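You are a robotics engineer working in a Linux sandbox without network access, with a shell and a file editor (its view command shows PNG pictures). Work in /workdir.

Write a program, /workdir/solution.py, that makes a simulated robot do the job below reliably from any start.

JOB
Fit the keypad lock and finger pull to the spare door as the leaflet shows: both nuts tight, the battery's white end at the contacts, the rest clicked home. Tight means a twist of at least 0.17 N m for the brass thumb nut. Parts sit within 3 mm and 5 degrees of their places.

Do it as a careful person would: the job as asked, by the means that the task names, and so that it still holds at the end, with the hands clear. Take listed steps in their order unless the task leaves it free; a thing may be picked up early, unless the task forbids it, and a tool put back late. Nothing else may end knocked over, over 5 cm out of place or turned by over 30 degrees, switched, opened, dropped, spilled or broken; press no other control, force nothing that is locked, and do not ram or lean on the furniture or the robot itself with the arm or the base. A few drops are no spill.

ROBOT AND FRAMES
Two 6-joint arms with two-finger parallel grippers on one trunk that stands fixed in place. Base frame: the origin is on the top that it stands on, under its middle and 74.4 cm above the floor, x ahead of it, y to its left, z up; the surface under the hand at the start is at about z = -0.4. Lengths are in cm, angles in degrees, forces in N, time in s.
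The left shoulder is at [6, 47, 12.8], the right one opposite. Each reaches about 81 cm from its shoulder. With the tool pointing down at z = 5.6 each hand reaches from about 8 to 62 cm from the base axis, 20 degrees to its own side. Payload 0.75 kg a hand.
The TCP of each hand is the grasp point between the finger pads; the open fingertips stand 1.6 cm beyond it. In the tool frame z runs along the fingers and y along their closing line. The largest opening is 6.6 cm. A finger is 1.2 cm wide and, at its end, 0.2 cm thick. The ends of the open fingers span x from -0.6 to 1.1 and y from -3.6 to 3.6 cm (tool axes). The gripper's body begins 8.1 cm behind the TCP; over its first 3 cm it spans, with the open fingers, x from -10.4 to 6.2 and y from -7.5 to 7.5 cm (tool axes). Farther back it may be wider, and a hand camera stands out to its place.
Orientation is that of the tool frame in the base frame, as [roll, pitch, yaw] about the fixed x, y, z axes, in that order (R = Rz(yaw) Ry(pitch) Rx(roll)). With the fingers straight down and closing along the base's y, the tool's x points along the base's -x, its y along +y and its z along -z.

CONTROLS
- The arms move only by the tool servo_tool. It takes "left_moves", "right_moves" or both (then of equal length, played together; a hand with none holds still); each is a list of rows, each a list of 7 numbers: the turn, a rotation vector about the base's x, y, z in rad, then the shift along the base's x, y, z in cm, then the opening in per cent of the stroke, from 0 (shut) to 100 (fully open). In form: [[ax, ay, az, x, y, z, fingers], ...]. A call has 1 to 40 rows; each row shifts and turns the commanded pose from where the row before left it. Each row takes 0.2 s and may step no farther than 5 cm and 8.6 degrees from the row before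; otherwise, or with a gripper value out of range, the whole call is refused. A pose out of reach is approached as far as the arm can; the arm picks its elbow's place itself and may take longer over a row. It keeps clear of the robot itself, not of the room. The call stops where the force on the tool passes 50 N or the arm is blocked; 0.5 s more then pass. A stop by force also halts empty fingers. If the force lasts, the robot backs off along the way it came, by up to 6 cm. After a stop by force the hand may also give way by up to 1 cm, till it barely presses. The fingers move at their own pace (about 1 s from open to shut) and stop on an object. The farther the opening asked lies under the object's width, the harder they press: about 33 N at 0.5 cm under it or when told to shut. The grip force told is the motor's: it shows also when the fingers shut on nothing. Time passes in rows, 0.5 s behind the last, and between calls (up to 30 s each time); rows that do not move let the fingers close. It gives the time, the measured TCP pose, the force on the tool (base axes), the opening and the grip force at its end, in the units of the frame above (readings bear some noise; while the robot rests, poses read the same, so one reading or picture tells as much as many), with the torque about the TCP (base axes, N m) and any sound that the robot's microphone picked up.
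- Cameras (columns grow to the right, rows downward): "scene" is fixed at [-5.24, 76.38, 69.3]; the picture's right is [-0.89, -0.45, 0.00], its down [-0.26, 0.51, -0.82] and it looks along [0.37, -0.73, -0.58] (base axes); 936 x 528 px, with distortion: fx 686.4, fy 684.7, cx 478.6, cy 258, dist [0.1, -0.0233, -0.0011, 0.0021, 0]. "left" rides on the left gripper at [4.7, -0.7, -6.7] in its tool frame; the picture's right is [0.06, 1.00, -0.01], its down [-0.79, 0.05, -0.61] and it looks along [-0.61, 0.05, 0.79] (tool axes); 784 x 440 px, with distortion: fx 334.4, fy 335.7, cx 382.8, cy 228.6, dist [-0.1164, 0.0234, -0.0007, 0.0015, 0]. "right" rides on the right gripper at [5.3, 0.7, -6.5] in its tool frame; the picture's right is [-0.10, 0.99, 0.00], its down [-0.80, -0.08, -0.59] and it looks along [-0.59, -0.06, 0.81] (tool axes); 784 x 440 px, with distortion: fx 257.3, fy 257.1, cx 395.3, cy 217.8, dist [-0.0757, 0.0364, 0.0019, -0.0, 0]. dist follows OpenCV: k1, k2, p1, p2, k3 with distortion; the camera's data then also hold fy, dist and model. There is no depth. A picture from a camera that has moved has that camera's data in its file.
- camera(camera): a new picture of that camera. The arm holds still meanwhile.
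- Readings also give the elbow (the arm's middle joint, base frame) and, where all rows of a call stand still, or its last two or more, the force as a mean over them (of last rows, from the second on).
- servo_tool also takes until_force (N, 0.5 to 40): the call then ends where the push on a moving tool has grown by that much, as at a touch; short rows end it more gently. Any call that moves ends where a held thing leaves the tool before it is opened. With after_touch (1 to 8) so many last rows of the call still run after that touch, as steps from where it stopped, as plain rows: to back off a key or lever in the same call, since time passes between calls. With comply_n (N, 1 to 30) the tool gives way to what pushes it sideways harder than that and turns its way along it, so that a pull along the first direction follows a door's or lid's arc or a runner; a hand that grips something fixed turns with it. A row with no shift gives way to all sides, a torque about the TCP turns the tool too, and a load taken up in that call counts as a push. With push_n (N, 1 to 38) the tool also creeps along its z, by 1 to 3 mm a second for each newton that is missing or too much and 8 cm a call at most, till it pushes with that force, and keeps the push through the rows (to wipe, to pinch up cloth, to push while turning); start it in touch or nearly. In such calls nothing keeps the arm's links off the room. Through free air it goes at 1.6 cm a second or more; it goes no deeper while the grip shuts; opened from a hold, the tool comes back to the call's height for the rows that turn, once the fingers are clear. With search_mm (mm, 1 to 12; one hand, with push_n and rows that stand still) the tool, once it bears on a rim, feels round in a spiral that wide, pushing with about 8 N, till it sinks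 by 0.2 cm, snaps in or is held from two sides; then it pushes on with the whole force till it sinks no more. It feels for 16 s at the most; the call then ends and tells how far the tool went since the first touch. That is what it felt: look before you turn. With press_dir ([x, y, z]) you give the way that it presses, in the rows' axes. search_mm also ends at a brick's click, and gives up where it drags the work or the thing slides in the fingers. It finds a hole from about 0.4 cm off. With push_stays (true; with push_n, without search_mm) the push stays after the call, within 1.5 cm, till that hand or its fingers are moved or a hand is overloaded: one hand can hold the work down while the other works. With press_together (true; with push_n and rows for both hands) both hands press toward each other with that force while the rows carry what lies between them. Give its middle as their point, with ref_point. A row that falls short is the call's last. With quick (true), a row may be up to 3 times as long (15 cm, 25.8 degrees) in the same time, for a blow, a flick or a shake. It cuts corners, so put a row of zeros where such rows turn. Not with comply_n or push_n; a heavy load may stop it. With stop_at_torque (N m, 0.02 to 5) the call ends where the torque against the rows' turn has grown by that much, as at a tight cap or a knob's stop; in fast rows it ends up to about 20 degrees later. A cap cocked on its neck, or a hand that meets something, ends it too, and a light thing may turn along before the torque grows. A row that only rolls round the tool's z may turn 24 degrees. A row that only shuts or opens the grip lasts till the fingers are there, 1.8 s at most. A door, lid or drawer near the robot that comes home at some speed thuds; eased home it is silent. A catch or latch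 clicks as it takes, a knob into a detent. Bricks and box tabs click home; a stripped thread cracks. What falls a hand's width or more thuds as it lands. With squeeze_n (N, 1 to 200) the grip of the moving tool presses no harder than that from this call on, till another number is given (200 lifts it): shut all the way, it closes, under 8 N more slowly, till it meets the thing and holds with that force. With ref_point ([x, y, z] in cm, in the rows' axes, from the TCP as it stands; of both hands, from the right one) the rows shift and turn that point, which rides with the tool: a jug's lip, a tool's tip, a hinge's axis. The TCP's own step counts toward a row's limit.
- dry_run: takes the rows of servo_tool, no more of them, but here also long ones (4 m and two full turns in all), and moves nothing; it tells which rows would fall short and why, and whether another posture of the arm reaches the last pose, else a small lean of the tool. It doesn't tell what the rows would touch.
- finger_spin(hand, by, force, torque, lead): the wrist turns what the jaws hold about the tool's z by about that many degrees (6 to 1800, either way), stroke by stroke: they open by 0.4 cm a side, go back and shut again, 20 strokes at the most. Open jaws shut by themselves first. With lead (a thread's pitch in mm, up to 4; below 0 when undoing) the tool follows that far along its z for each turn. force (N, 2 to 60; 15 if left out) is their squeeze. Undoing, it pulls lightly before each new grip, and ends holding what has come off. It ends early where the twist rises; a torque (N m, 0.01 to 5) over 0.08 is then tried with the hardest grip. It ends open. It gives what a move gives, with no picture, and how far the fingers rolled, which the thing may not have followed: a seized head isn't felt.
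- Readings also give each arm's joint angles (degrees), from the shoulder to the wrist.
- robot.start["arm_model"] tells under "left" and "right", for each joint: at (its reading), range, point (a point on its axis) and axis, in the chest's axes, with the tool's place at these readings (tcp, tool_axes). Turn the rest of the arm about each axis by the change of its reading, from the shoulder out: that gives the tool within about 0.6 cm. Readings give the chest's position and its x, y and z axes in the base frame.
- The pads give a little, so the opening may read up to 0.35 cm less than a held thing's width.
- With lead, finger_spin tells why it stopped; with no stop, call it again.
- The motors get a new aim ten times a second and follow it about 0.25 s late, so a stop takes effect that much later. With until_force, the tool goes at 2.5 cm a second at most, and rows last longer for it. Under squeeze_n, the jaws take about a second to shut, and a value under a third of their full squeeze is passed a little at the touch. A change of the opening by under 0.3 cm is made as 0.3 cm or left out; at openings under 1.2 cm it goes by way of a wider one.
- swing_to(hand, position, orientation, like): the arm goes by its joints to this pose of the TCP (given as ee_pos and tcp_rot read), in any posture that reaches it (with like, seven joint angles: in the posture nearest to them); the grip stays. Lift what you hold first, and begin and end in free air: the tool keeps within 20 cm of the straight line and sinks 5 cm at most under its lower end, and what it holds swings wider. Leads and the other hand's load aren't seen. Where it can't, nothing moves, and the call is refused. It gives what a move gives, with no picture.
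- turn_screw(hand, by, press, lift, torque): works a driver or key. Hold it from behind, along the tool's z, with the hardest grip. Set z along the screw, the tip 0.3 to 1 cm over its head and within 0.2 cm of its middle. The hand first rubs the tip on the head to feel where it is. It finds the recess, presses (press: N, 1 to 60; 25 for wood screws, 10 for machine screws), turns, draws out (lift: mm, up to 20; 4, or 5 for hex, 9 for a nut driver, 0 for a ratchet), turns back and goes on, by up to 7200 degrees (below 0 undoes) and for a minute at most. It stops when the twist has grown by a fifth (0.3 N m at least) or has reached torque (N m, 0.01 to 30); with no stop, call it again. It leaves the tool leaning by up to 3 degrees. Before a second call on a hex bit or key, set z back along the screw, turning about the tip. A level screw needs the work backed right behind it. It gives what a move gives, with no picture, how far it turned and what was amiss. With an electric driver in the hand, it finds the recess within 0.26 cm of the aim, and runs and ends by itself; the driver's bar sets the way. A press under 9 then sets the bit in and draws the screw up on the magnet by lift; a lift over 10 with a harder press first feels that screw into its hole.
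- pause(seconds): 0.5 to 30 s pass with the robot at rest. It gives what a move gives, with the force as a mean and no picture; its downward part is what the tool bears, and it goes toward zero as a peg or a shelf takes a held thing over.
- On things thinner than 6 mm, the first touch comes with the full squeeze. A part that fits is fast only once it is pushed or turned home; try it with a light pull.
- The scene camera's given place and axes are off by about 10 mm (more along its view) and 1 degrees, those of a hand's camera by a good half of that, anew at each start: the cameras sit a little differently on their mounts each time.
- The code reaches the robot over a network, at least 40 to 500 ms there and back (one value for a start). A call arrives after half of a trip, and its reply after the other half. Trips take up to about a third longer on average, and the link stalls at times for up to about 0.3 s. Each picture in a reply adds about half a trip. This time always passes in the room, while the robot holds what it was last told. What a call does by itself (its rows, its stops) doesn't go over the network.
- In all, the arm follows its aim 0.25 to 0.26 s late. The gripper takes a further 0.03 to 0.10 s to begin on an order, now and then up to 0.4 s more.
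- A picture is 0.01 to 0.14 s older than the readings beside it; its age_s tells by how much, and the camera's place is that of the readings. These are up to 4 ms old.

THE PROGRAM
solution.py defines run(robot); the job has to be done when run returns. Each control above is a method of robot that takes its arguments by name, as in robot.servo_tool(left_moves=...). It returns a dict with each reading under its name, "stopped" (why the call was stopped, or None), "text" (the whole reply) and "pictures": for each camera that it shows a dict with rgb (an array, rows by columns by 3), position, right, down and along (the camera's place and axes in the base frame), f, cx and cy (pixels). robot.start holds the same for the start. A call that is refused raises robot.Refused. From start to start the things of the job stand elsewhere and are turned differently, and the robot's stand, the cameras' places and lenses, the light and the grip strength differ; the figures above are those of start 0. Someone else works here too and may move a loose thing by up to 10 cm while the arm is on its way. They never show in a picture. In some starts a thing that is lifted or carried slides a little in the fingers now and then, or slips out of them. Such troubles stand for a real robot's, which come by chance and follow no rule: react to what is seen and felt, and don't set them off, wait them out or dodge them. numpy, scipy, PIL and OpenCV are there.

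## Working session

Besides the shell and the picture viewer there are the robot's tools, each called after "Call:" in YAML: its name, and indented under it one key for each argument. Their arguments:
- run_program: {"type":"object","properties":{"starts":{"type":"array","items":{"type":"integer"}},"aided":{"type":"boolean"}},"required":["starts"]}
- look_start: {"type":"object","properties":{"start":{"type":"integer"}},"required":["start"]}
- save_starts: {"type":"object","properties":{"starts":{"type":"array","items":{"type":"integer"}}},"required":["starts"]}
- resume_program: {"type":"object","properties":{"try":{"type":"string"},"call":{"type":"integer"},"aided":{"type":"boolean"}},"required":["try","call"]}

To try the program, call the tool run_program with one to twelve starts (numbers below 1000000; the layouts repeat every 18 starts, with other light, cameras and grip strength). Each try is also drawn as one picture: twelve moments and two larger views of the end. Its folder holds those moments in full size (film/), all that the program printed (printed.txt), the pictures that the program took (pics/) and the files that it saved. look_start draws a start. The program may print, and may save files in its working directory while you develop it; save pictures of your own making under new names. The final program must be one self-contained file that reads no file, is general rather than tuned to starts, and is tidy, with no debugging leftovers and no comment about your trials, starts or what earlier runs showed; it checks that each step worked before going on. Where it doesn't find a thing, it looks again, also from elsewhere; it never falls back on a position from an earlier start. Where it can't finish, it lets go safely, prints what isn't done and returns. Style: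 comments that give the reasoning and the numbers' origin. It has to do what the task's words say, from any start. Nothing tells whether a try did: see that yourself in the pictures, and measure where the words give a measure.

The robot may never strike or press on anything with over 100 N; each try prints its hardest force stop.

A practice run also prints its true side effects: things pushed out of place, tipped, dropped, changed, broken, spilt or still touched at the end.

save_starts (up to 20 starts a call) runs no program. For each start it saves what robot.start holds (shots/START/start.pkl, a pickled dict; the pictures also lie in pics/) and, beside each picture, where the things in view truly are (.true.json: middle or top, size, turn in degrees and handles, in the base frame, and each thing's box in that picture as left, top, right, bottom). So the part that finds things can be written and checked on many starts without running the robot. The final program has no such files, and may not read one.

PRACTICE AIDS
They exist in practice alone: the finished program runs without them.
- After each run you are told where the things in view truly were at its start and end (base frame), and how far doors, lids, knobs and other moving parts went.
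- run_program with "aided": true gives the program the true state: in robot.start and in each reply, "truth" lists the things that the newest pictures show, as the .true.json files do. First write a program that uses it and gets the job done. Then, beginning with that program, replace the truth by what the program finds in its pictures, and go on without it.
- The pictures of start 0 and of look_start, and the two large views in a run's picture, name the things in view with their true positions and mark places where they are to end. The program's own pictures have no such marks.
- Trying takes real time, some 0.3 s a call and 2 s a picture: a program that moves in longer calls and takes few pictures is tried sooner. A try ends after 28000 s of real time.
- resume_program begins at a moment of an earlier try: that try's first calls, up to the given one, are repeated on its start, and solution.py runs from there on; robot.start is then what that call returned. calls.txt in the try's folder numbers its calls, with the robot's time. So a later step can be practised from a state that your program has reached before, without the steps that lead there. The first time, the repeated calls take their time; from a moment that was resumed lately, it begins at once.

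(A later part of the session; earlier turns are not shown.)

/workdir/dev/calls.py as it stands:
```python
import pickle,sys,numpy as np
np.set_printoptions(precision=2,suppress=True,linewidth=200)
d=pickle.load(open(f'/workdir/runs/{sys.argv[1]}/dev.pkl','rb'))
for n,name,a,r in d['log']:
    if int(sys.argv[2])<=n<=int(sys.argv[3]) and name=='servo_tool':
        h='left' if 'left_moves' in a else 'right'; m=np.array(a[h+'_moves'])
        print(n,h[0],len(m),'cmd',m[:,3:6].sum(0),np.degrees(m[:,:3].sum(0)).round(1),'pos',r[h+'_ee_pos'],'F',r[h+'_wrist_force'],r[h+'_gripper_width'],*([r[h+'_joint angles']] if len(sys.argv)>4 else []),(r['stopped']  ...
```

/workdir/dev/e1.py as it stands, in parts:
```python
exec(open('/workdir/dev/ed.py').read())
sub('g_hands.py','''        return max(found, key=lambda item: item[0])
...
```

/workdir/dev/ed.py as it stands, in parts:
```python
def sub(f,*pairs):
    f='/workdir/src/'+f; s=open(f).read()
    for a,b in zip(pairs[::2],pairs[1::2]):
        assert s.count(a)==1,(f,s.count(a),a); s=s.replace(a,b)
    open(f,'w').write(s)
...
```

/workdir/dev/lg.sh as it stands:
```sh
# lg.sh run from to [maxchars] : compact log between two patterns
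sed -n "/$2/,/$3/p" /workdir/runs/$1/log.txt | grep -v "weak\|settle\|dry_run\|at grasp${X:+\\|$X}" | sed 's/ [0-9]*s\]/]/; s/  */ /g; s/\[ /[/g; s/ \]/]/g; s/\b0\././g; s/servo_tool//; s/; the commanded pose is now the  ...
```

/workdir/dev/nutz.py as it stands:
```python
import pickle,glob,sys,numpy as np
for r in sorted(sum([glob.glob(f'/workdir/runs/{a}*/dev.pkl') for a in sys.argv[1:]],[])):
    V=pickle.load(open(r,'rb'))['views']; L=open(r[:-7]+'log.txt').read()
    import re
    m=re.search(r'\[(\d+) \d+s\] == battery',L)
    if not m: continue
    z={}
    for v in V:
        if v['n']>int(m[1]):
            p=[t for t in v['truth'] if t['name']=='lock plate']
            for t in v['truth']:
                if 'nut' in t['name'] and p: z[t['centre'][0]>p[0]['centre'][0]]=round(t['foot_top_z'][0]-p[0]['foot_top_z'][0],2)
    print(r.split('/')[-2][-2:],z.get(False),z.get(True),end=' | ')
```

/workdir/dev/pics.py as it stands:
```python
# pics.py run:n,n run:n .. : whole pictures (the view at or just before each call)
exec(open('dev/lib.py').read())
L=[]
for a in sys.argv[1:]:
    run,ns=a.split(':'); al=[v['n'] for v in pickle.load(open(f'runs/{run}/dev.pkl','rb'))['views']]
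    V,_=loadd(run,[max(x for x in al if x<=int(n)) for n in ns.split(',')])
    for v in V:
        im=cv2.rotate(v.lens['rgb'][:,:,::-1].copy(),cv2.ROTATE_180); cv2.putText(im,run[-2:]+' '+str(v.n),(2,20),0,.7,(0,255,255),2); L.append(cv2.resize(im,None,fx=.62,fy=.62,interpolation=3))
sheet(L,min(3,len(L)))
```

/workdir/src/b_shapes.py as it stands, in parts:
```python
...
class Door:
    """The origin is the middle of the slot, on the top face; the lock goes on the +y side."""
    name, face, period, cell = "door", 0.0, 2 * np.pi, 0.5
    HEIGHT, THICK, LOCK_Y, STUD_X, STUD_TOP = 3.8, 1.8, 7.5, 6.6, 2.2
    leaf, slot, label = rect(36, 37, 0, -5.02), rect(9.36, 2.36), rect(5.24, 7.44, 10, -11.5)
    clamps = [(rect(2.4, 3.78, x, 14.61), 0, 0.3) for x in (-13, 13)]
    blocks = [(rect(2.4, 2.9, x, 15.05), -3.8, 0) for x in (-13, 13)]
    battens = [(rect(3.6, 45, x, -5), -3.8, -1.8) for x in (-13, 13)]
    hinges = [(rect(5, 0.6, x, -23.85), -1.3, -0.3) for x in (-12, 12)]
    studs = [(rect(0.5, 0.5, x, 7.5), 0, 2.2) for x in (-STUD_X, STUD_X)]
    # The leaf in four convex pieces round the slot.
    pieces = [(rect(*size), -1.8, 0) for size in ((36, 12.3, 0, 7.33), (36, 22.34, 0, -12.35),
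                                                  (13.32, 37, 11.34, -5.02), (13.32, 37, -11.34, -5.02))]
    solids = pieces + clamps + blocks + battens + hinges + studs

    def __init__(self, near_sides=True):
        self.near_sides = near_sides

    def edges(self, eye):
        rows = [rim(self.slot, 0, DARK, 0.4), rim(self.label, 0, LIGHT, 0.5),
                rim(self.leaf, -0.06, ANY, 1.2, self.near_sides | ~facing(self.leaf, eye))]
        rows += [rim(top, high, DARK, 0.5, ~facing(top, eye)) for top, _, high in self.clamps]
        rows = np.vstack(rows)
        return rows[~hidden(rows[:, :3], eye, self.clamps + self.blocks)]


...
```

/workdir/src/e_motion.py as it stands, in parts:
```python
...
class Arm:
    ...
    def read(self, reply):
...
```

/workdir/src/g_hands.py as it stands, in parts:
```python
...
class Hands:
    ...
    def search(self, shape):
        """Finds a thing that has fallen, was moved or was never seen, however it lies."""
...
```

Call:
run_program:
  starts: [91,94,95]
  aided: true

```text
start 91: the program ran to its end; ended at 1853 s after 1087 calls; force stops 0; side effects: none; picture: runs/037_start91/film.png
truly, at the start (base frame, cm): lock plate middle [37.4, 15.1, 1.5], turned 105.0 degrees; blue finger pull middle [53.2, -31.8, 0.3], turned -78.0 degrees; brass thumb nut middle [9.6, -24.1, 0.0], turned 8.0 degrees; brass thumb nut middle [28.8, -26.9, 0.0], turned 20.0 degrees; green block battery middle [39.2, 26.5, 0.2], turned -137.0 degrees; keypad cover middle [8.2, 29.9, 0.9], turned 130.0 degrees; silver lock knob middle [14.4, -26.9, 0.6], turned -179.0 degrees; red master key middle [22.3, -43.3, 2.0], turned 77.0 degrees; key stand middle [22.3, -43.3, 0.2], turned -103.0 degrees;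 keypad lock leaflet middle [66.3, 22.7, 13.6], turned -91.0 degrees
truly, at the end (base frame, cm): lock plate middle [36.5, 7.2, 5.3], turned -91.0 degrees; blue finger pull middle [36.3, -0.4, 2.7], turned -91.0 degrees; keypad cover middle [36.5, 7.2, 5.0], turned -91.0 degrees; silver lock knob middle [33.1, 7.3, 7.8], turned -90.0 degrees; red master key middle [33.1, 7.3, 9.9], turned 89.0 degrees; key stand middle [21.4, -43.5, 0.2], turned -103.0 degrees
Trying again: the finger pull has slipped.
Trying again: not stuck.
Trying again: not stuck.
Trying again: the keypad cover has slipped.
Trying again: not stuck.
Trying again: the key has slipped.
The lock and the pull are fitted.

start 94: the program ran to its end; ended at 1859 s after 1149 calls; force stops 0; side effects: none; picture: runs/037_start94/film.png
truly, at the start (base frame, cm): lock plate middle [3.3, 30.0, 1.3], turned 71.0 degrees; blue finger pull middle [33.8, -32.7, 0.1], turned -142.0 degrees; brass thumb nut middle [16.9, -26.1, -0.2], turned -14.0 degrees; brass thumb nut middle [33.4, -18.4, -0.2], turned -9.0 degrees; green block battery middle [42.5, 33.7, -0.1], turned -15.0 degrees; keypad cover middle [31.4, 49.0, 0.6], turned 30.0 degrees; silver lock knob middle [12.1, -12.8, 0.3], turned -113.0 degrees; red master key middle [20.8, -31.8, 1.7], turned 97.0 degrees; key stand middle [20.8, -31.8, 0.0], turned -83.0 degrees; keypad lock leaflet middle [60.2, 32.0, 11.8], turned -87.0 degrees
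truly, at the end (base frame, cm): lock plate middle [30.0, 14.6, 5.1], turned -84.0 degrees; blue finger pull middle [30.9, 7.1, 2.4], turned -84.0 degrees; keypad cover middle [30.0, 14.6, 4.7], turned -84.0 degrees; silver lock knob middle [26.6, 14.3, 7.5], turned -85.0 degrees; red master key middle [26.6, 14.3, 9.6], turned 95.0 degrees; key stand middle [20.7, -31.5, 0.0], turned -83.0 degrees; keypad lock leaflet middle [60.2, 32.0, 11.8], turned -87.0 degrees
Trying again: the finger pull has slipped.
Trying again: not stuck.
Trying again: the battery has slipped.
Trying again: not stuck.
Trying again: not stuck.
Trying again: not stuck.
The lock and the pull are fitted.

start 95: the program ran to its end; ended at 2292 s after 1184 calls; force stops 0; side effects: none; picture: runs/037_start95/film.png
truly, at the start (base frame, cm): lock plate middle [30.2, 33.4, 1.4], turned -141.0 degrees; blue finger pull middle [48.2, -17.2, 0.2], turned -115.0 degrees; brass thumb nut middle [17.9, -18.0, -0.1], turned 38.0 degrees; brass thumb nut middle [16.9, -8.5, -0.1], turned -40.0 degrees; green block battery middle [46.6, 35.1, 0.1], turned 117.0 degrees; keypad cover middle [30.0, 50.5, 0.8], turned 80.0 degrees; silver lock knob middle [37.5, -32.7, 0.5], turned -139.0 degrees; red master key middle [31.4, -27.0, 1.9], turned 102.0 degrees; key stand middle [31.4, -27.0, 0.1], turned -78.0 degrees; keypad lock leaflet middle [64.3, 29.7, 13.3], turned -85.0 degrees
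truly, at the end (base frame, cm): lock plate middle [36.5, 18.4, 5.2], turned -86.0 degrees; blue finger pull middle [37.0, 10.9, 2.5], turned 95.0 degrees; keypad cover middle [36.5, 18.4, 4.9], turned -86.0 degrees; silver lock knob middle [33.1, 18.1, 7.7], turned -85.0 degrees; red master key middle [33.1, 18.1, 9.8], turned 95.0 degrees; key stand middle [31.4, -27.0, 0.1], turned -78.0 degrees; keypad lock leaflet middle [64.3, 29.7, 13.3], turned -85.0 degrees
Trying again: the finger pull has slipped.
Trying again: not stuck.
Trying again: the battery has slipped.
Trying again: not stuck.
Trying again: not stuck.
Trying again: the key has slipped.
The lock and the pull are fitted.
```

```bash
cd /workdir && for s in 91 94 95; do echo "-- $s"; grep -h "PROBE\|seated\|STUCK\|!!\|pushed\|twist" runs/037_start$s/log.txt | sed 's/ [0-9]*s\]/]/; s/truth.*//; s/\[[ -]*[0-9]*\.[0-9. -]*\]//g; s/  */ /g' | cut -c1-50 | tr '\n' ';'; echo; done
```

```text
-- 91
[63] PROBE;[71] seated finger pull 0.40 ;[123] STUCK finger pull;[126] !! the finger pull has slipped;[138] seated finger pull 1.00 ;[151] pushed snap;[162] seated finger pull 1.00 ;[162] PROBE;[170] seated lock plate 0.06 ;[232] seated lock plate 0.98 ;[232] PROBE;[240] seated thumb nut 0.38 ;[273] STUCK thumb nut;[276] !! not stuck;[313] seated thumb nut 0.93 ;[396] twist 0.07 0.60;[461] twist 0.08 0.26;[549] seated thumb nut 1.00 ;[691] twist 0.09 0.08;[695] PROBE;[703] seated battery 0.31 ;[739] STUCK battery;[739] pushed snap;[742] !! not stuck;[764] pushed snap;[776] seated battery 0.89 ;[776] PROBE;[784] seated keypad cover 0.38 ;[827] STUCK keypad cover;[830] !! the keypad cover has slipped;[841] seated keypad cover 0.97 ;[849] pushed snap;[860] seated keypad cover 0.98 ;[860] PROBE;[868] seated knob 0.33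 ;[909] STUCK knob;[912] pushed snap;[915] !! not stuck;[944] pushed snap;[956] seated knob 1.00 ;[956] PROBE;[965] seated key 0.19 ;[1036] STUCK key;[1039] !! the key has slipped;[1049] seated key 1.00 ;
-- 94
[63] PROBE;[72] seated finger pull 0.34 ;[109] STUCK finger pull;[112] !! the finger pull has slipped;[126] seated finger pull 1.00 ;[133] pushed snap;[144] seated finger pull 1.00 ;[144] PROBE;[152] seated lock plate 0.26 ;[213] seated lock plate 0.99 ;[213] PROBE;[221] seated thumb nut 0.20 ;[290] STUCK thumb nut;[293] !! not stuck;[327] seated thumb nut 0.94 ;[420] twist 0.05 0.60;[472] twist 0.06 0.19;[560] seated thumb nut 0.96 ;[633] twist 0.10 0.60;[713] twist 0.09 0.24;[717] PROBE;[725] seated battery 0.51 ;[759] STUCK battery;[762] !! the battery has slipped;[773] seated battery 0.86 ;[779] pushed snap;[790] seated battery 0.82 ;[790] PROBE;[798] seated keypad cover 0.37 ;[833] STUCK keypad cover;[835] pushed snap;[838] !! not stuck;[858] pushed snap;[870] seated keypad cover 0.99 ;[870] PROBE;[878] seated knob 0.48 ;[955] STUCK knob;[958] pushed snap;[961] !! not stuck;[986] pushed snap;[998] seated knob 0.98 ;[998] PROBE;[1006] seated key 0.35 ;[1079] STUCK key;[1079] pushed snap;[1082] !! not stuck;[1102] pushed snap;[1114] seated key 1.00 ;
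-- 95
[63] PROBE;[72] seated finger pull 0.44 ;[144] STUCK finger pull;[147] !! the finger pull has slipped;[158] seated finger pull 1.00 ;[164] pushed snap;[175] seated finger pull 1.00 ;[175] PROBE;[183] seated lock plate 0.04 ;[240] seated lock plate 0.97 ;[240] PROBE;[248] seated thumb nut 0.14 ;[326] STUCK thumb nut;[329] !! not stuck;[361] seated thumb nut 1.00 ;[493] twist 0.07 0.16;[550] seated thumb nut 0.86 ;[681] twist 0.11 0.32;[685] PROBE;[693] seated battery 0.49 ;[728] STUCK battery;[731] !! the battery has slipped;[742] seated battery 0.91 ;[742] PROBE;[750] seated keypad cover 0.32 ;[823] STUCK keypad cover;[827] pushed snap;[830] !! not stuck;[907] pushed snap;[920] seated keypad cover 0.99 ;[920] PROBE;[928] seated knob 0.26 ;[1006] STUCK knob;[1010] pushed snap;[1013] !! not stuck;[1037] pushed snap;[1049] seated knob 1.00 ;[1049] PROBE;[1057] seated key 0.30 ;[1130] STUCK key;[1133] !! the key has slipped;[1144] seated key 1.00 ;
```

```bash
cd /workdir && python - <<'EOF'
exec(open('dev/ed.py').read())
sub('b_shapes.py','''    HEIGHT, THICK, LOCK_Y, STUD_X, STUD_TOP = 3.8, 1.8, 7.5, 6.6, 2.2''','''    HEIGHT, LOCK_Y, STUD_X, STUD_TOP = 3.8, 7.5, 6.6, 2.2''')
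EOF
python dev/build.py
```

```text
(no output)
```

Call:
run_program:
  starts: [99,100,101,102,103,104,105,107,108,109,111,114]
  aided: true

```text
start 99: the program ran to its end; ended at 1603 s after 944 calls; force stops 0; side effects: none; picture: runs/038_start99/film.png
truly, at the start (base frame, cm): lock plate middle [36.9, 7.3, 2.2], turned 155.0 degrees; blue finger pull middle [40.6, -43.1, 1.0], turned 153.0 degrees; brass thumb nut middle [58.1, 14.5, 0.7], turned -59.0 degrees; brass thumb nut middle [9.2, -26.3, 0.7], turned 114.0 degrees; green block battery middle [29.3, -29.1, 0.9], turned -30.0 degrees; keypad cover middle [27.9, 27.4, 1.5], turned -103.0 degrees; silver lock knob middle [19.2, -46.7, 1.2], turned 23.0 degrees; red master key middle [29.1, -40.3, 2.6], turned 121.0 degrees; key stand middle [29.1, -40.3, 0.9], turned -61.0 degrees; keypad lock leaflet middle [72.0, 7.3, 12.6], turned -99.0 degrees
truly, at the end (base frame, cm): lock plate middle [39.1, 2.6, 6.0], turned -98.0 degrees; blue finger pull middle [37.9, -4.9, 3.3], turned 82.0 degrees; keypad cover middle [39.1, 2.6, 5.6], turned -98.0 degrees; silver lock knob middle [35.7, 3.0, 8.5], turned 82.0 degrees; red master key middle [35.7, 3.0, 10.6], turned -98.0 degrees; key stand middle [28.6, -40.6, 0.9], turned -61.0 degrees
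Trying again: the lock plate has slipped.
The lock and the pull are fitted.

start 100: the program ran to its end; ended at 1819 s after 954 calls; force stops 0; side effects: none; picture: runs/038_start100/film.png
truly, at the start (base frame, cm): lock plate middle [27.5, 20.3, 1.5], turned -132.0 degrees; blue finger pull middle [39.8, -27.7, 0.3], turned 129.0 degrees; brass thumb nut middle [15.1, -14.8, 0.0], turned 157.0 degrees; brass thumb nut middle [27.2, -29.5, 0.0], turned -110.0 degrees; green block battery middle [42.1, 18.5, 0.2], turned 0.0 degrees; keypad cover middle [24.7, 33.6, 0.8], turned 79.0 degrees; silver lock knob middle [16.2, -0.2, 0.5], turned 119.0 degrees; red master key middle [34.1, -38.6, 1.9], turned 107.0 degrees; keypad lock leaflet middle [62.2, 19.4, 12.5], turned -72.0 degrees; key stand middle [34.1, -38.6, 0.2], turned -73.0 degrees
truly, at the end (base frame, cm): lock plate middle [36.7, 8.2, 5.3], turned -87.0 degrees; blue finger pull middle [37.0, 0.7, 2.6], turned 93.0 degrees; keypad cover middle [36.7, 8.2, 4.9], turned -87.0 degrees; silver lock knob middle [33.3, 8.0, 7.8], turned 91.0 degrees; red master key middle [33.3, 8.1, 9.9], turned 91.0 degrees; key stand middle [34.4, -38.9, 0.2], turned -73.0 degrees; keypad lock leaflet middle [62.2, 19.4, 12.5], turned -72.0 degrees
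The lock and the pull are fitted.

start 101: the program ran to its end; ended at 1913 s after 1122 calls; force stops 0; side effects: none; picture: runs/038_start101/film.png
truly, at the start (base frame, cm): lock plate middle [27.4, 23.8, 1.9], turned -117.0 degrees; blue finger pull middle [30.9, -26.3, 0.7], turned -53.0 degrees; brass thumb nut middle [21.8, -34.9, 0.4], turned -30.0 degrees; brass thumb nut middle [16.8, -36.7, 0.4], turned 158.0 degrees; green block battery middle [47.9, 22.1, 0.6], turned 99.0 degrees; keypad cover middle [42.6, 31.4, 1.3], turned -105.0 degrees; silver lock knob middle [10.3, -17.2, 1.0], turned -107.0 degrees; red master key middle [35.3, -39.4, 2.4], turned 109.0 degrees; key stand middle [35.3, -39.4, 0.6], turned -65.0 degrees; keypad lock leaflet middle [68.0, 24.0, 12.4], turned -91.0 degrees
truly, at the end (base frame, cm): lock plate middle [37.1, 8.1, 5.7], turned -89.0 degrees; blue finger pull middle [37.0, 0.7, 3.0], turned -89.0 degrees; keypad cover middle [37.1, 8.1, 5.4], turned -90.0 degrees; silver lock knob middle [33.7, 8.1, 8.2], turned -90.0 degrees; red master key middle [33.7, 8.1, 10.3], turned 91.0 degrees; key stand middle [35.4, -39.4, 0.6], turned -66.0 degrees
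Trying again: the battery has slipped.
The lock and the pull are fitted.

start 102: the program ran to its end; ended at 1817 s after 1028 calls; force stops 0; side effects: none; picture: runs/038_start102/film.png
truly, at the start (base frame, cm): lock plate middle [33.6, 28.5, 1.4], turned 11.0 degrees; blue finger pull middle [51.1, -24.3, 0.2], turned 56.0 degrees; brass thumb nut middle [9.7, -13.9, -0.1], turned 50.0 degrees; brass thumb nut middle [35.7, -26.8, -0.1], turned 147.0 degrees; green block battery middle [33.9, -16.7, 0.1], turned -23.0 degrees; keypad cover middle [40.5, 51.6, 0.7], turned -62.0 degrees; silver lock knob middle [45.8, 32.6, 0.4], turned 163.0 degrees; red master key middle [23.4, -32.1, 1.8], turned 132.0 degrees; keypad lock leaflet middle [65.5, 16.6, 13.4], turned -87.0 degrees; key stand middle [23.4, -32.1, 0.1], turned -48.0 degrees
truly, at the end (base frame, cm): lock plate middle [36.1, 17.7, 5.2], turned -86.0 degrees; blue finger pull middle [36.7, 10.2, 2.5], turned -85.0 degrees; keypad cover middle [36.1, 17.7, 4.8], turned -86.0 degrees; silver lock knob middle [32.7, 17.4, 7.7], turned 95.0 degrees; red master key middle [32.8, 17.4, 9.8], turned 95.0 degrees; key stand middle [23.3, -32.1, 0.1], turned -48.0 degrees
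Trying again: the finger pull is not under the hand.
The lock and the pull are fitted.

start 103: the program ran to its end; ended at 2217 s after 1246 calls; force stops 0; side effects: none; picture: runs/038_start103/film.png
truly, at the start (base frame, cm): lock plate middle [35.0, 24.1, 1.6], turned 22.0 degrees; blue finger pull middle [40.4, -38.3, 0.4], turned 22.0 degrees; brass thumb nut middle [20.2, -19.4, 0.1], turned 154.0 degrees; brass thumb nut middle [35.5, -31.2, 0.1], turned 25.0 degrees; green block battery middle [36.3, -22.7, 0.2], turned 166.0 degrees; keypad cover middle [43.1, 44.0, 0.9], turned -147.0 degrees; silver lock knob middle [53.6, 23.2, 0.6], turned -125.0 degrees; red master key middle [26.8, -40.6, 2.0], turned 72.0 degrees; key stand middle [26.8, -40.6, 0.3], turned -108.0 degrees
truly, at the end (base frame, cm): lock plate middle [41.3, 10.5, 5.4], turned -97.0 degrees; blue finger pull middle [40.2, 3.0, 2.7], turned -97.0 degrees; keypad cover middle [41.3, 10.5, 5.0], turned -97.0 degrees; silver lock knob middle [37.9, 11.0, 7.8], turned -97.0 degrees; red master key middle [37.9, 10.9, 9.9], turned 83.0 degrees; key stand middle [26.8, -40.6, 0.3], turned -108.0 degrees
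Trying again: the thumb nut is no longer where it was.
The lock and the pull are fitted.

start 104: the program ran to its end; ended at 1727 s after 1042 calls; force stops 0; side effects: none; picture: runs/038_start104/film.png
truly, at the start (base frame, cm): lock plate middle [37.9, 25.7, 2.1], turned 152.0 degrees; blue finger pull middle [37.7, -27.4, 0.9], turned -32.0 degrees; brass thumb nut middle [29.7, -38.5, 0.6], turned -154.0 degrees; brass thumb nut middle [16.1, -27.0, 0.6], turned 180.0 degrees; green block battery middle [26.6, -26.9, 0.8], turned -171.0 degrees; keypad cover middle [17.0, 33.3, 1.5], turned 95.0 degrees; silver lock knob middle [47.5, 25.4, 1.2], turned -78.0 degrees; red master key middle [42.8, -40.7, 2.6], turned 46.0 degrees; key stand middle [42.8, -40.7, 0.8], turned -134.0 degrees; keypad lock leaflet middle [69.3, 18.9, 13.7], turned -91.0 degrees
truly, at the end (base frame, cm): lock plate middle [37.8, 14.0, 5.9], turned -92.0 degrees; blue finger pull middle [37.5, 6.6, 3.2], turned 88.0 degrees; keypad cover middle [37.8, 14.0, 5.6], turned -92.0 degrees; silver lock knob middle [34.4, 14.2, 8.4], turned -91.0 degrees; red master key middle [34.4, 14.2, 10.5], turned 88.0 degrees; key stand middle [42.7, -40.8, 0.8], turned -134.0 degrees
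Trying again: the lock plate is not under the hand.
The lock and the pull are fitted.

start 105: the program ran to its end; ended at 1746 s after 1055 calls; force stops 0; side effects: none; picture: runs/038_start105/film.png
truly, at the start (base frame, cm): lock plate middle [45.9, 44.1, 1.5], turned 177.0 degrees; blue finger pull middle [35.6, -27.7, 0.3], turned 76.0 degrees; brass thumb nut middle [13.7, -16.3, 0.0], turned 178.0 degrees; brass thumb nut middle [48.4, 27.4, 0.0], turned 25.0 degrees; green block battery middle [33.7, -36.6, 0.2], turned -154.0 degrees; keypad cover middle [36.8, 17.3, 0.9], turned -90.0 degrees; silver lock knob middle [38.5, -40.3, 0.6], turned 146.0 degrees; red master key middle [44.2, -44.2, 2.0], turned 120.0 degrees; key stand middle [44.2, -44.2, 0.2], turned -60.0 degrees; keypad lock leaflet middle [67.3, 9.9, 12.7], turned -89.0 degrees
truly, at the end (base frame, cm): lock plate middle [38.1, 7.6, 5.3], turned -91.0 degrees; blue finger pull middle [37.9, 0.2, 2.6], turned 89.0 degrees; keypad cover middle [38.1, 7.6, 5.0], turned -91.0 degrees; silver lock knob middle [34.7, 7.7, 7.8], turned -92.0 degrees; red master key middle [34.7, 7.7, 9.9], turned 88.0 degrees; key stand middle [44.3, -44.1, 0.2], turned -60.0 degrees
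Trying again: the lock plate is not under the hand.
Trying again: the lock plate has slipped.
The lock and the pull are fitted.

start 107: the program ran to its end; ended at 2154 s after 1076 calls; force stops 0; side effects: none; picture: runs/038_start107/film.png
truly, at the start (base frame, cm): lock plate middle [20.5, 22.0, 2.2], turned -85.0 degrees; blue finger pull middle [49.2, -24.0, 1.0], turned 83.0 degrees; brass thumb nut middle [28.1, -29.1, 0.7], turned 39.0 degrees; brass thumb nut middle [21.4, -27.1, 0.7], turned -126.0 degrees; green block battery middle [33.3, 18.6, 0.9], turned -2.0 degrees; keypad cover middle [15.8, 35.2, 1.5], turned -63.0 degrees; silver lock knob middle [32.8, -25.0, 1.2], turned 148.0 degrees; red master key middle [41.8, -42.1, 2.6], turned 110.0 degrees; keypad lock leaflet middle [59.5, 28.0, 13.0], turned -75.0 degrees; key stand middle [41.8, -42.1, 0.9], turned -70.0 degrees
truly, at the end (base frame, cm): lock plate middle [31.2, 9.6, 6.0], turned -76.0 degrees; blue finger pull middle [32.9, 2.2, 3.3], turned 104.0 degrees; keypad cover middle [31.2, 9.6, 5.6], turned -76.0 degrees; silver lock knob middle [27.9, 8.8, 8.4], turned 105.0 degrees; red master key middle [27.8, 8.7, 10.6], turned 104.0 degrees; key stand middle [41.9, -42.1, 0.9], turned -70.0 degrees; keypad lock leaflet middle [59.5, 28.0, 13.0], turned -75.0 degrees
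The lock and the pull are fitted.

start 108: the program ran to its end; ended at 1781 s after 1009 calls; force stops 0; side effects: none; picture: runs/038_start108/film.png
truly, at the start (base frame, cm): lock plate middle [16.9, 31.3, 1.8], turned -61.0 degrees; blue finger pull middle [64.1, -20.5, 0.6], turned -114.0 degrees; brass thumb nut middle [43.7, -30.6, 0.3], turned -1.0 degrees; brass thumb nut middle [33.1, 27.3, 0.3], turned -107.0 degrees; green block battery middle [33.2, -35.2, 0.5], turned -122.0 degrees; keypad cover middle [2.9, 12.4, 1.2], turned 103.0 degrees; silver lock knob middle [21.4, -27.4, 0.9], turned -69.0 degrees; red master key middle [45.3, -37.5, 2.3], turned -72.0 degrees; keypad lock leaflet middle [58.6, 32.5, 13.1], turned -75.0 degrees; key stand middle [45.3, -37.5, 0.5], turned -67.0 degrees
truly, at the end (base frame, cm): lock plate middle [33.1, 8.6, 5.6], turned -76.0 degrees; blue finger pull middle [34.8, 1.2, 2.9], turned -76.0 degrees; keypad cover middle [33.1, 8.6, 5.3], turned -76.0 degrees; silver lock knob middle [29.8, 7.8, 8.1], turned -76.0 degrees; red master key middle [29.8, 7.8, 10.2], turned -77.0 degrees; key stand middle [45.3, -37.4, 0.5], turned -67.0 degrees; keypad lock leaflet middle [58.6, 32.5, 13.1], turned -75.0 degrees
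The lock and the pull are fitted.

start 109: the program ran to its end; ended at 1945 s after 929 calls; force stops 0; side effects: none; picture: runs/038_start109/film.png
truly, at the start (base frame, cm): lock plate middle [37.4, 15.1, 1.5], turned 105.0 degrees; blue finger pull middle [53.2, -31.8, 0.3], turned -78.0 degrees; brass thumb nut middle [9.6, -24.1, 0.0], turned 8.0 degrees; brass thumb nut middle [28.8, -26.9, 0.0], turned 20.0 degrees; green block battery middle [39.2, 26.5, 0.2], turned -137.0 degrees; keypad cover middle [8.2, 29.9, 0.9], turned 130.0 degrees; silver lock knob middle [14.4, -26.9, 0.6], turned -179.0 degrees; red master key middle [22.3, -43.3, 2.0], turned 77.0 degrees; keypad lock leaflet middle [66.3, 22.7, 13.6], turned -91.0 degrees; key stand middle [22.3, -43.3, 0.2], turned -103.0 degrees
truly, at the end (base frame, cm): lock plate middle [36.5, 7.2, 5.3], turned -91.0 degrees; blue finger pull middle [36.3, -0.4, 2.7], turned -91.0 degrees; keypad cover middle [36.5, 7.2, 5.0], turned -91.0 degrees; silver lock knob middle [33.1, 7.2, 7.8], turned 90.0 degrees; red master key middle [33.1, 7.2, 9.9], turned 88.0 degrees; key stand middle [22.6, -43.3, 0.2], turned -103.0 degrees
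Trying again: the thumb nut is not under the hand.
The lock and the pull are fitted.

start 111: the program ran to its end; ended at 1682 s after 1010 calls; force stops 0; side effects: none; picture: runs/038_start111/film.png
truly, at the start (base frame, cm): lock plate middle [30.3, 18.4, 1.4], turned -112.0 degrees; blue finger pull middle [36.1, -23.2, 0.2], turned 36.0 degrees; brass thumb nut middle [38.4, 29.9, -0.1], turned 31.0 degrees; brass thumb nut middle [20.6, -29.5, -0.1], turned -79.0 degrees; green block battery middle [12.3, -27.8, 0.1], turned 99.0 degrees; keypad cover middle [20.9, 30.9, 0.7], turned -100.0 degrees; silver lock knob middle [27.4, -23.2, 0.4], turned 105.0 degrees; red master key middle [22.5, -39.5, 1.8], turned 85.0 degrees; keypad lock leaflet middle [61.6, 16.9, 12.2], turned -88.0 degrees; key stand middle [22.5, -39.5, 0.1], turned -95.0 degrees
truly, at the end (base frame, cm): lock plate middle [32.1, 12.0, 5.2], turned -90.0 degrees; blue finger pull middle [32.0, 4.6, 2.5], turned -90.0 degrees; keypad cover middle [32.1, 12.0, 4.8], turned -90.0 degrees; silver lock knob middle [28.7, 12.0, 7.7], turned 90.0 degrees; red master key middle [28.7, 12.0, 9.8], turned 90.0 degrees; key stand middle [22.4, -39.5, 0.1], turned -95.0 degrees; keypad lock leaflet middle [61.6, 16.9, 12.2], turned -88.0 degrees
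Trying again: the battery is not under the hand.
The lock and the pull are fitted.

start 114: the program ran to its end; ended at 1789 s after 1056 calls; force stops 0; side effects: none; picture: runs/038_start114/film.png
truly, at the start (base frame, cm): lock plate middle [35.5, 7.6, 1.5], turned 130.0 degrees; blue finger pull middle [35.5, -50.4, 0.3], turned -7.0 degrees; brass thumb nut middle [4.6, -18.4, 0.0], turned 93.0 degrees; brass thumb nut middle [15.5, -29.5, 0.0], turned 38.0 degrees; green block battery middle [55.1, 12.1, 0.2], turned 16.0 degrees; keypad cover middle [40.5, 27.6, 0.9], turned 26.0 degrees; silver lock knob middle [20.0, -45.3, 0.6], turned -48.0 degrees; red master key middle [28.8, -40.3, 2.0], turned 90.0 degrees; key stand middle [28.8, -40.3, 0.2], turned -90.0 degrees; keypad lock leaflet middle [67.8, -2.3, 12.8], turned -100.0 degrees
truly, at the end (base frame, cm): lock plate middle [37.0, 0.7, 5.3], turned -98.0 degrees; blue finger pull middle [35.9, -6.7, 2.6], turned -98.0 degrees; keypad cover middle [37.0, 0.7, 5.0], turned -98.0 degrees; silver lock knob middle [33.6, 1.2, 7.8], turned -98.0 degrees; red master key middle [33.6, 1.2, 9.9], turned -98.0 degrees; key stand middle [28.1, -40.4, 0.2], turned -90.0 degrees
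Trying again: the finger pull is not under the hand.
Trying again: the right arm cannot reach [34.  2. 13.].
The lock and the pull are fitted.
```

```bash
cd /workdir; python dev/nutz.py 038 2>&1 | cut -c1-150 | head -14; grep -h "heard" runs/038*/log.txt | sed 's/.*heard//' | sort | uniq -c; grep -h "twist" runs/038*/log.txt | python -c "
import sys,re,numpy as np
o=[]
for l in sys.stdin:
    m=re.search(r'twist \[([^\]]*)\]',l)
    if m:
        v=np.array(m.group(1).split(),float); o.append((len(v),round(v[-6:].mean(),2),round(v.max(),2)))
print([tuple(map(float,x)) for x in o])"; for d in runs/038*; do echo -n "$(basename $d): "; awk '/== /{n=$4} /above/{c[n]++} END{for(k in c) printf "%s %d, ",k,c[k]; print ""}' $d/log.txt; done
```

```text
00 1.0 1.0 | 01 1.0 1.0 | 02 1.0 1.0 | 03 1.0 1.0 | 04 1.0 1.0 | 05 1.0 1.0 | 07 1.0 1.0 | 08 1.0 1.0 | 09 1.0 1.0 | 11 1.0 1.0 | 14 1.0 1.0 | 99 1.0 
      1 : pop
     60 : snap
[(7.0, 0.22, 0.31), (14.0, -0.0, 0.05), (6.0, 0.2, 0.32), (14.0, 0.06, 0.09), (6.0, 0.21, 0.26), (16.0, 0.24, 0.34), (6.0, 0.24, 0.32), (6.0, 0.25, 0.37), (6.0, 0.21, 0.27), (8.0, 0.21, 0.33), (14.0, 0.02, 0.05), (6.0, 0.25, 0.36), (6.0, 0.23, 0.31), (5.0, 0.26, 0.51), (6.0, 0.25, 0.34), (6.0, 0.24, 0.4), (14.0, 0.03, 0.09), (6.0, 0.25, 0.37), (14.0, 0.04, 0.07), (14.0, 0.04, 0.06), (5.0, 0.26, 0.32), (7.0, 0.22, 0.28), (7.0, 0.26, 0.34), (6.0, 0.24, 0.36), (7.0, 0.24, 0.32), (9.0, 0.22, 0.27), (5.0, 0.27, 0.29), (14.0, -0.01, 0.02), (14.0, -0.01, 0.05), (14.0, -0.01, 0.05), (17.0, 0.24, 0.31), (14.0, 0.07, 0.1), (5.0, 0.28, 0.37), (13.0, 0.23, 0.31)]
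038_start100: battery 1, lock 1, finger 1, key 3, thumb 2, knob 1, keypad 1, 
038_start101: battery 1, lock 1, finger 1, key 1, thumb 5, knob 1, keypad 1, 
038_start102: battery 1, lock 1, finger 1, key 1, thumb 2, knob 1, keypad 1, 
038_start103: battery 1, lock 1, finger 1, key 1, thumb 2, knob 1, keypad 1, 
038_start104: battery 1, lock 1, finger 1, key 1, thumb 2, knob 1, keypad 1, 
038_start105: battery 1, lock 1, finger 1, key 1, thumb 2, knob 1, keypad 1, 
038_start107: battery 1, lock 1, finger 5, key 3, thumb 2, knob 1, keypad 1, 
038_start108: battery 1, lock 1, finger 1, key 3, thumb 2, knob 1, keypad 1, 
038_start109: battery 1, lock 1, finger 1, key 1, thumb 2, knob 1, keypad 1, 
038_start111: battery 1, lock 1, finger 1, key 3, thumb 2, knob 1, keypad 1, 
038_start114: battery 1, lock 1, finger 1, key 2, thumb 2, knob 1, keypad 1, 
038_start99: battery 1, lock 1, finger 1, key 1, thumb 2, knob 1, keypad 1, 
```

View /workdir/runs/038_start103/film.png

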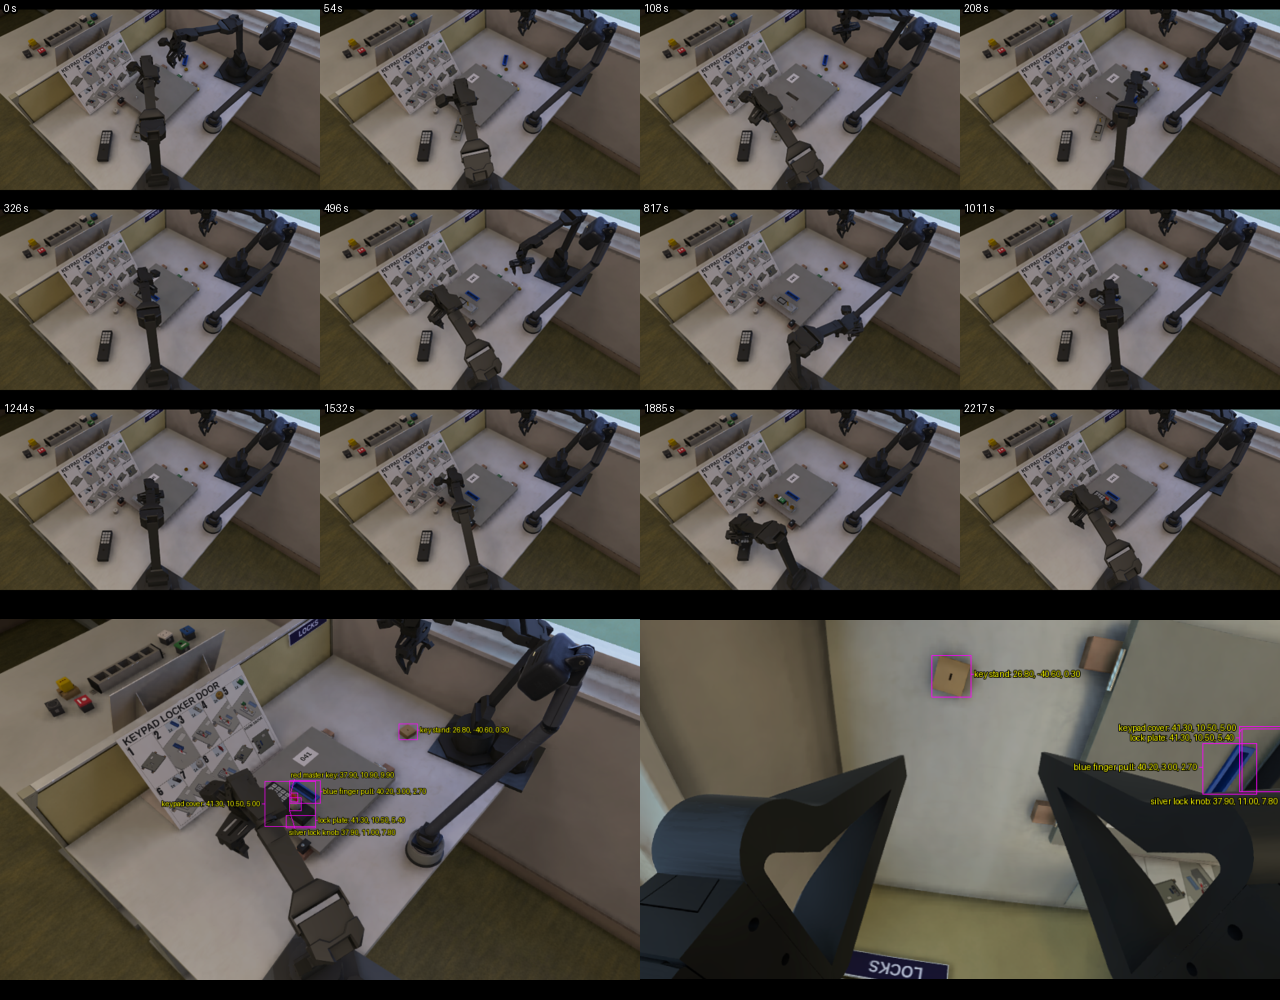

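```bash
cd /workdir && f=$(grep -l "heard: pop" runs/038*/log.txt); echo $f; grep -B8 -A8 "heard: pop" $f | cut -c1-150; cat dev/nutz.py; X="grip\|hover\|settle\|weak" W=150 bash dev/lg.sh 038_start99 "== lock" "== battery" 3800
```

```text
runs/038_start99/log.txt
[709 1264s]    grip 71 0.97 change [ 0.01 -0.01 -0.  ] r[0.1 0.  0.4]
[709 1264s]    weak thumb nut 12 0.27
[709 1264s]    above [-0.03 -0.06] [-0.06 -0.08  1.17] r[-0.1  0.4 -0.1] [-0.69  0.35  0.7 ]
[719 1273s]    grip 53 0.95 change [ 0.07 -0.   -0.01] r[-0.1 -1.6  0.1]
[719 1273s]    weak thumb nut 21 0.34
[719 1273s]    down [0.15 0.01 0.  ] r[ 0.6 -2.   0.5] [ 0.66  5.54 11.17] truth-est [ 0.32 -0.28  0.18] yaw 0.2 tilt 1
[723 1280s]       > servo_tool {} heard: snap
[723 1280s]    pushed [ 3.09  6.17 32.41] snap
[724 1281s]       > servo_tool {} heard: pop
[731 1288s]    weak finger pull 91 0.72
[731 1288s]    weak lock plate 83 0.72
[731 1288s]    weak thumb nut 35 0.51
[736 1293s]    weak thumb nut 53 0.77
[736 1293s]    weak thumb nut 51 0.74
[736 1293s]   seated battery 0.99 [ 0.01 -0.04  0.08  0.01] truth-est [ 0.36 -0.27  0.22] yaw -0.0 tilt 0
[736 1293s] == keypad cover
[737 1293s]  fetch keypad cover left True [27.5  27.71 -0.23] [0.15 0.   2.78] r[0. 0. 0.]
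import pickle,glob,sys,numpy as np
for r in sorted(sum([glob.glob(f'/workdir/runs/{a}*/dev.pkl') for a in sys.argv[1:]],[])):
    V=pickle.load(open(r,'rb'))['views']; L=open(r[:-7]+'log.txt').read()
    import re
    m=re.search(r'\[(\d+) \d+s\] == battery',L)
    if not m: continue
    z={}
    for v in V:
        if v['n']>int(m[1]):
            p=[t for t in v['truth'] if t['name']=='lock plate']
            for t in v['truth']:
                if 'nut' in t['name'] and p: z[t['centre'][0]>p[0]['centre'][0]]=round(t['foot_top_z'][0]-p[0]['foot_top_z'][0],2)
    print(r.split('/')[-2][-2:],z.get(False),z.get(True),end=' | ')
[134] == lock plate
[135] fetch lock plate left True [36.5 7.5 -.15] [-3.26 . 3.98] r[. . .]
[140] again lock plate [(78, .95), (76, .94), (70, .95), (50, .45)]
[153] shut .76 [.13 -.09 .08] r[.3 .2 .] [-2.16 1.6 1.41]
[156] slid 12.50 [-.57 .22 .21] r[.3 -.5 .4] [4.4 -6.7 3.]
[171] >  {} stopped in row 9 (left hand): the held thing left the tool
[172] SLIP lock plate .76 .00 [38.36 2.46 7.19]
[172] !! the lock plate has slipped
[175] == lock plate
[183] seated lock plate .21 [. . . .] truth-est [-.96 -3.52 .08] yaw -.2 tilt 24
[195] search lock plate [38.56 2.72 3.72] [(86, 24), (60, 23), (49, 6), (45, 0), (38, 0), (31, 12)]
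[195] found [37.31 .3 4.82] truth-est [.29 -1.1 -1.02] yaw -.2 tilt 24
[196] fetch lock plate right True [37.31 .3 4.82] [-3.41 -.06 4.13] r[9.4 -9.4 89.6]
[201] again lock plate [(191, .95), (191, .95), (144, .86), (119, .57)]
[214] shut .76 [.37 -.09 .02] r[.1 1. .5] [-3.24 -5.91 .34]
[237] above [-.03 -.06] [-.05 -.13 2.8] r[-1.1 .6 .2] [-.33 .36 .02]
[254] down [.08 .12 -.1] r[.1 .2 .2] [1.76 3.16 11.28] truth-est [.34 -.27 .23] yaw -.4 tilt 0
[268] seated lock plate .98 [.08 .09 -.05 -.] truth-est [.34 -.14 .14] yaw -.1 tilt 0
[268] == thumb nut
[269] fetch thumb nut right True [8.99 -26.26 -.14] [.04 .14 2.03] r[. . 75.]
[275] again thumb nut [(61, .88), (61, .88)]
[287] shut 2.35 [.04 -.14 .05] r[-.1 .3 -.2] [.35 -.51 2.82]
[299] above [-.02 -.07] [-.02 -.07 1.75] r[.1 .2 -.2] [-6. -10.6 -1.7]
[307] down [-.05 -.02 .53] r[.1 -.5 -.] [2.19 5.79 11.38] truth-est [.36 -.28 .28] yaw .0 tilt 0
[320] seated thumb nut .90 [-.12 .07 -.16 -.] truth-est [.38 -.36 .39] yaw .0 tilt 0
[330] stroke 0 [-.21 -.34 .31] r[.8 -.3 37.7] [2.4 -5.9 .] 2.37 .08
[334] stroke 1 [-.13 -.27 .38] r[.6 .1 37.8] [-.4 .3 -.4] 2.42 .12
[351] twist [-.02 .09 .08 .1 .1 .07 .08 .02 .08 .05 .07 .07 .1 .05] .03 .60
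[391] stroke 12 [-.24 -.38 .01] r[.4 -.1 37.4] [8.3 -14.1 .4] 2.37 .10
[439] stroke 24 [-.17 -.29 .12] r[.4 .4 37.7] [1.1 -3. -3.] 2.42 .06
[463] stroke 30 [-.63 -.61 -.03] r[1.1 -.8 36.7] [6. -12.9 -11.4] 2.39 .51
[471] twist [.02 .37 .35 .35 .32] .06 .12
[475] == thumb nut
[476] fetch thumb nut left True [57.7 14.85 -.21] [-.04 .04 2.18] r[-4.7 -11.4 -44.8]
[482] again thumb nut [(63, .91), (63, .91)]
[499] shut 2.32 [.14 .18 .33] r[-.1 .3 .1] [-.26 .01 3.03]
[516] above [-.05 .05] [-. .09 1.51] r[-.1 .1 -.1] [1.38 -2.24 2.09]
[524] down [-.07 -.02 .61] r[-.6 .8 -.2] [2.71 -4.75 10.27] truth-est [.39 -.31 .28] yaw -.0 tilt 0
[536] seated thumb nut 1.00 [-.05 -.06 -.02 -.] truth-est [.38 -.17 .24] yaw .0 tilt 0
[546] stroke 0 [-.2 -.22 .21] r[1.1 -.6 37.8] [7. -7.2 .6] 2.37 .08
[594] stroke 12 [.04 -.04 .39] r[.7 .1 37.3] [9.7 -10.1 2.] 2.42 .10
[642] stroke 24 [.07 -. -.02] r[.4 .6 37.1] [7.4 -6.3 6.7] 2.42 .06
[658] stroke 28 [.22 .07 .22] r[.3 .8 36.6] [-7.9 8.3 .] 2.37 .25
[674] twist [-.09 .19 .2 .21 .16 -.13 .1 .19 .09 .23 .26 .31 .29] .09 .56
[678] == battery
```

```bash
cd /workdir && python dev/nutz.py 038_start99; echo; for f in $(grep -l "pop" runs/0*/log.txt); do echo "$f: $(grep -B3 'pop' $f | grep -o 'STUCK.*\|heard.*\|pushed' | tr '\n' ' ')"; done | cut -c1-220; grep -h "heard" runs/0[23]*/log.txt | sed 's/.*heard//' | sort | uniq -c | sort -rn | head; grep -n "heard" src/*.py | cut -c1-150
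```

```text
99 1.0 1.0 | 
runs/027_start21/log.txt: heard: snap pushed heard: pop 
runs/034_start78/log.txt: heard: snap pushed heard: pop 
runs/037_start91/log.txt: STUCK battery pushed heard: pop STUCK knob heard: snap pushed heard: pop 
runs/037_start94/log.txt: STUCK keypad cover heard: snap pushed heard: pop STUCK knob heard: snap pushed heard: pop STUCK key pushed heard: pop 
runs/037_start95/log.txt: STUCK keypad cover heard: snap pushed heard: pop STUCK knob heard: snap pushed heard: pop 
runs/038_start99/log.txt: heard: snap pushed heard: pop 
    337 : snap
     15 : thud
     10 : pop
src/a_geom.py:8:seat's mouth, pressed until its catch is heard, and then measured where it sits. A part that slips,
src/d_world.py:42:        self.heard = ""  # the sounds since this was last cleared
src/e_motion.py:39:        self.world.heard += str(reply.get("heard", ""))
src/h_job.py:189:        self.world.heard = ""
src/h_job.py:201:            clicked = "snap" in self.world.heard
src/h_job.py:203:            # A part that is seen to be down after two full pushes is home, though no click was heard.
src/h_job.py:205:                self.world.heard = ""
src/h_job.py:257:            if "snap" in self.world.heard or offset()[2] < deep and norm(offset()[:2]) < 0.45:
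src/h_job.py:263:        """Presses ever harder on this point of the tool, until the catch is heard."""
src/h_job.py:265:            if ("snap" in self.world.heard or norm(arm.force) > 41
src/h_job.py:268:        LOG("   pushed", arm.force, self.world.heard)  # dev
```

```bash
cd /workdir && for r in 027_start21 034_start78; do grep -B4 -A6 "heard: pop" runs/$r/log.txt | grep -v "weak\|grip" | cut -c1-140; done; python dev/calls.py 038_start99 720 726 | cut -c1-200; python dev/pics.py 038_start99:719,731,736
```

```text
[686 1245s]    down [ 0.02 -0.04  0.1 ] r[-0.7  3.3 -0. ] [ 0.49 -2.46 11.28] truth-est [-0.   -0.02 -0.1 ] yaw 0.8 tilt 1
[688 1249s]       > servo_tool {} heard: snap
[688 1249s]    pushed [ 1.73 -2.14 18.64] snap
[690 1252s]       > servo_tool {} heard: pop
[700 1262s]   seated battery 0.77 [0.05 0.02 0.1  0.01] truth-est [-0.14 -0.07 -0.02] yaw 0.4 tilt 0
[700 1262s] == keypad cover
[701 1262s]  fetch keypad cover left True [20.75 31.   -0.78] [0.15 0.   2.78] r[0. 0. 0.]
[695 1237s]    down [ 0.13 -0.04  0.2 ] r[-0.2 -0.5 -0. ] [ 4.77 -7.19  9.51] truth-est [-0.27 -0.2  -0.2 ] yaw -0.1 tilt 1
[701 1247s]       > servo_tool {} heard: snap
[701 1247s]    pushed [ 1.11 -6.93 42.17] snap
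[702 1248s]       > servo_tool {} heard: pop
[714 1266s]   seated battery 0.89 [ 0.02  0.03  0.06 -0.01] truth-est [-0.25 -0.18  0.03] yaw -0.8 tilt 0
[714 1266s] == keypad cover
[715 1266s]  fetch keypad cover left True [40.61 27.71 -0.64] [-0.15  0.    2.78] r[  0.   0. 180.]
[720 1273s]    again keypad cover [(233, 0.94), (233, 0.94), (144, 0.79), (171, 0.69)]
[723 1282s]    settle 2 0.23
[725 1283s]    hover 135 0.80 [ 0.07 -0.01  0.04] r[-0.2  0.1 -0. ]
720 r 5 cmd [-0.34 -0.29 -1.02] [-1.3  0.9  0.2] pos [40.36, 2.44, 7.19] F [-0.4, 1.7, 11.9] 2.53 
721 r 5 cmd [-0.4  -0.27 -1.42] [-1.2  1.1  0.1] pos [40.35, 2.42, 7.16] F [0.5, 0.8, 18.6] 2.53 
722 r 5 cmd [-0.42 -0.31 -1.42] [-1.3  1.   0.2] pos [40.33, 2.44, 7.14] F [0.1, -1.8, 23.0] 2.53 
723 r 5 cmd [-0.39 -0.25 -1.2 ] [-1.1  0.7  0.1] pos [40.31, 2.45, 7.09] F [2.0, 4.4, 32.3] 2.53 
724 r 3 cmd [1.69 1.13 5.96] [ 5.3 -5.4  0.3] pos [40.29, 2.45, 7.2] F [3.4, 6.5, 5.8] 2.53 
725 r 2 cmd [0. 0. 0.] [0. 0. 0.] pos [40.25, 2.41, 7.01] F [2.0, 2.5, 1.4] 3.52 
726 r 4 cmd [-0.89  0.08  1.79] [0. 0. 0.] pos [39.78, 2.06, 7.47] F [-1.2, -1.7, -3.3] 3.54 
```

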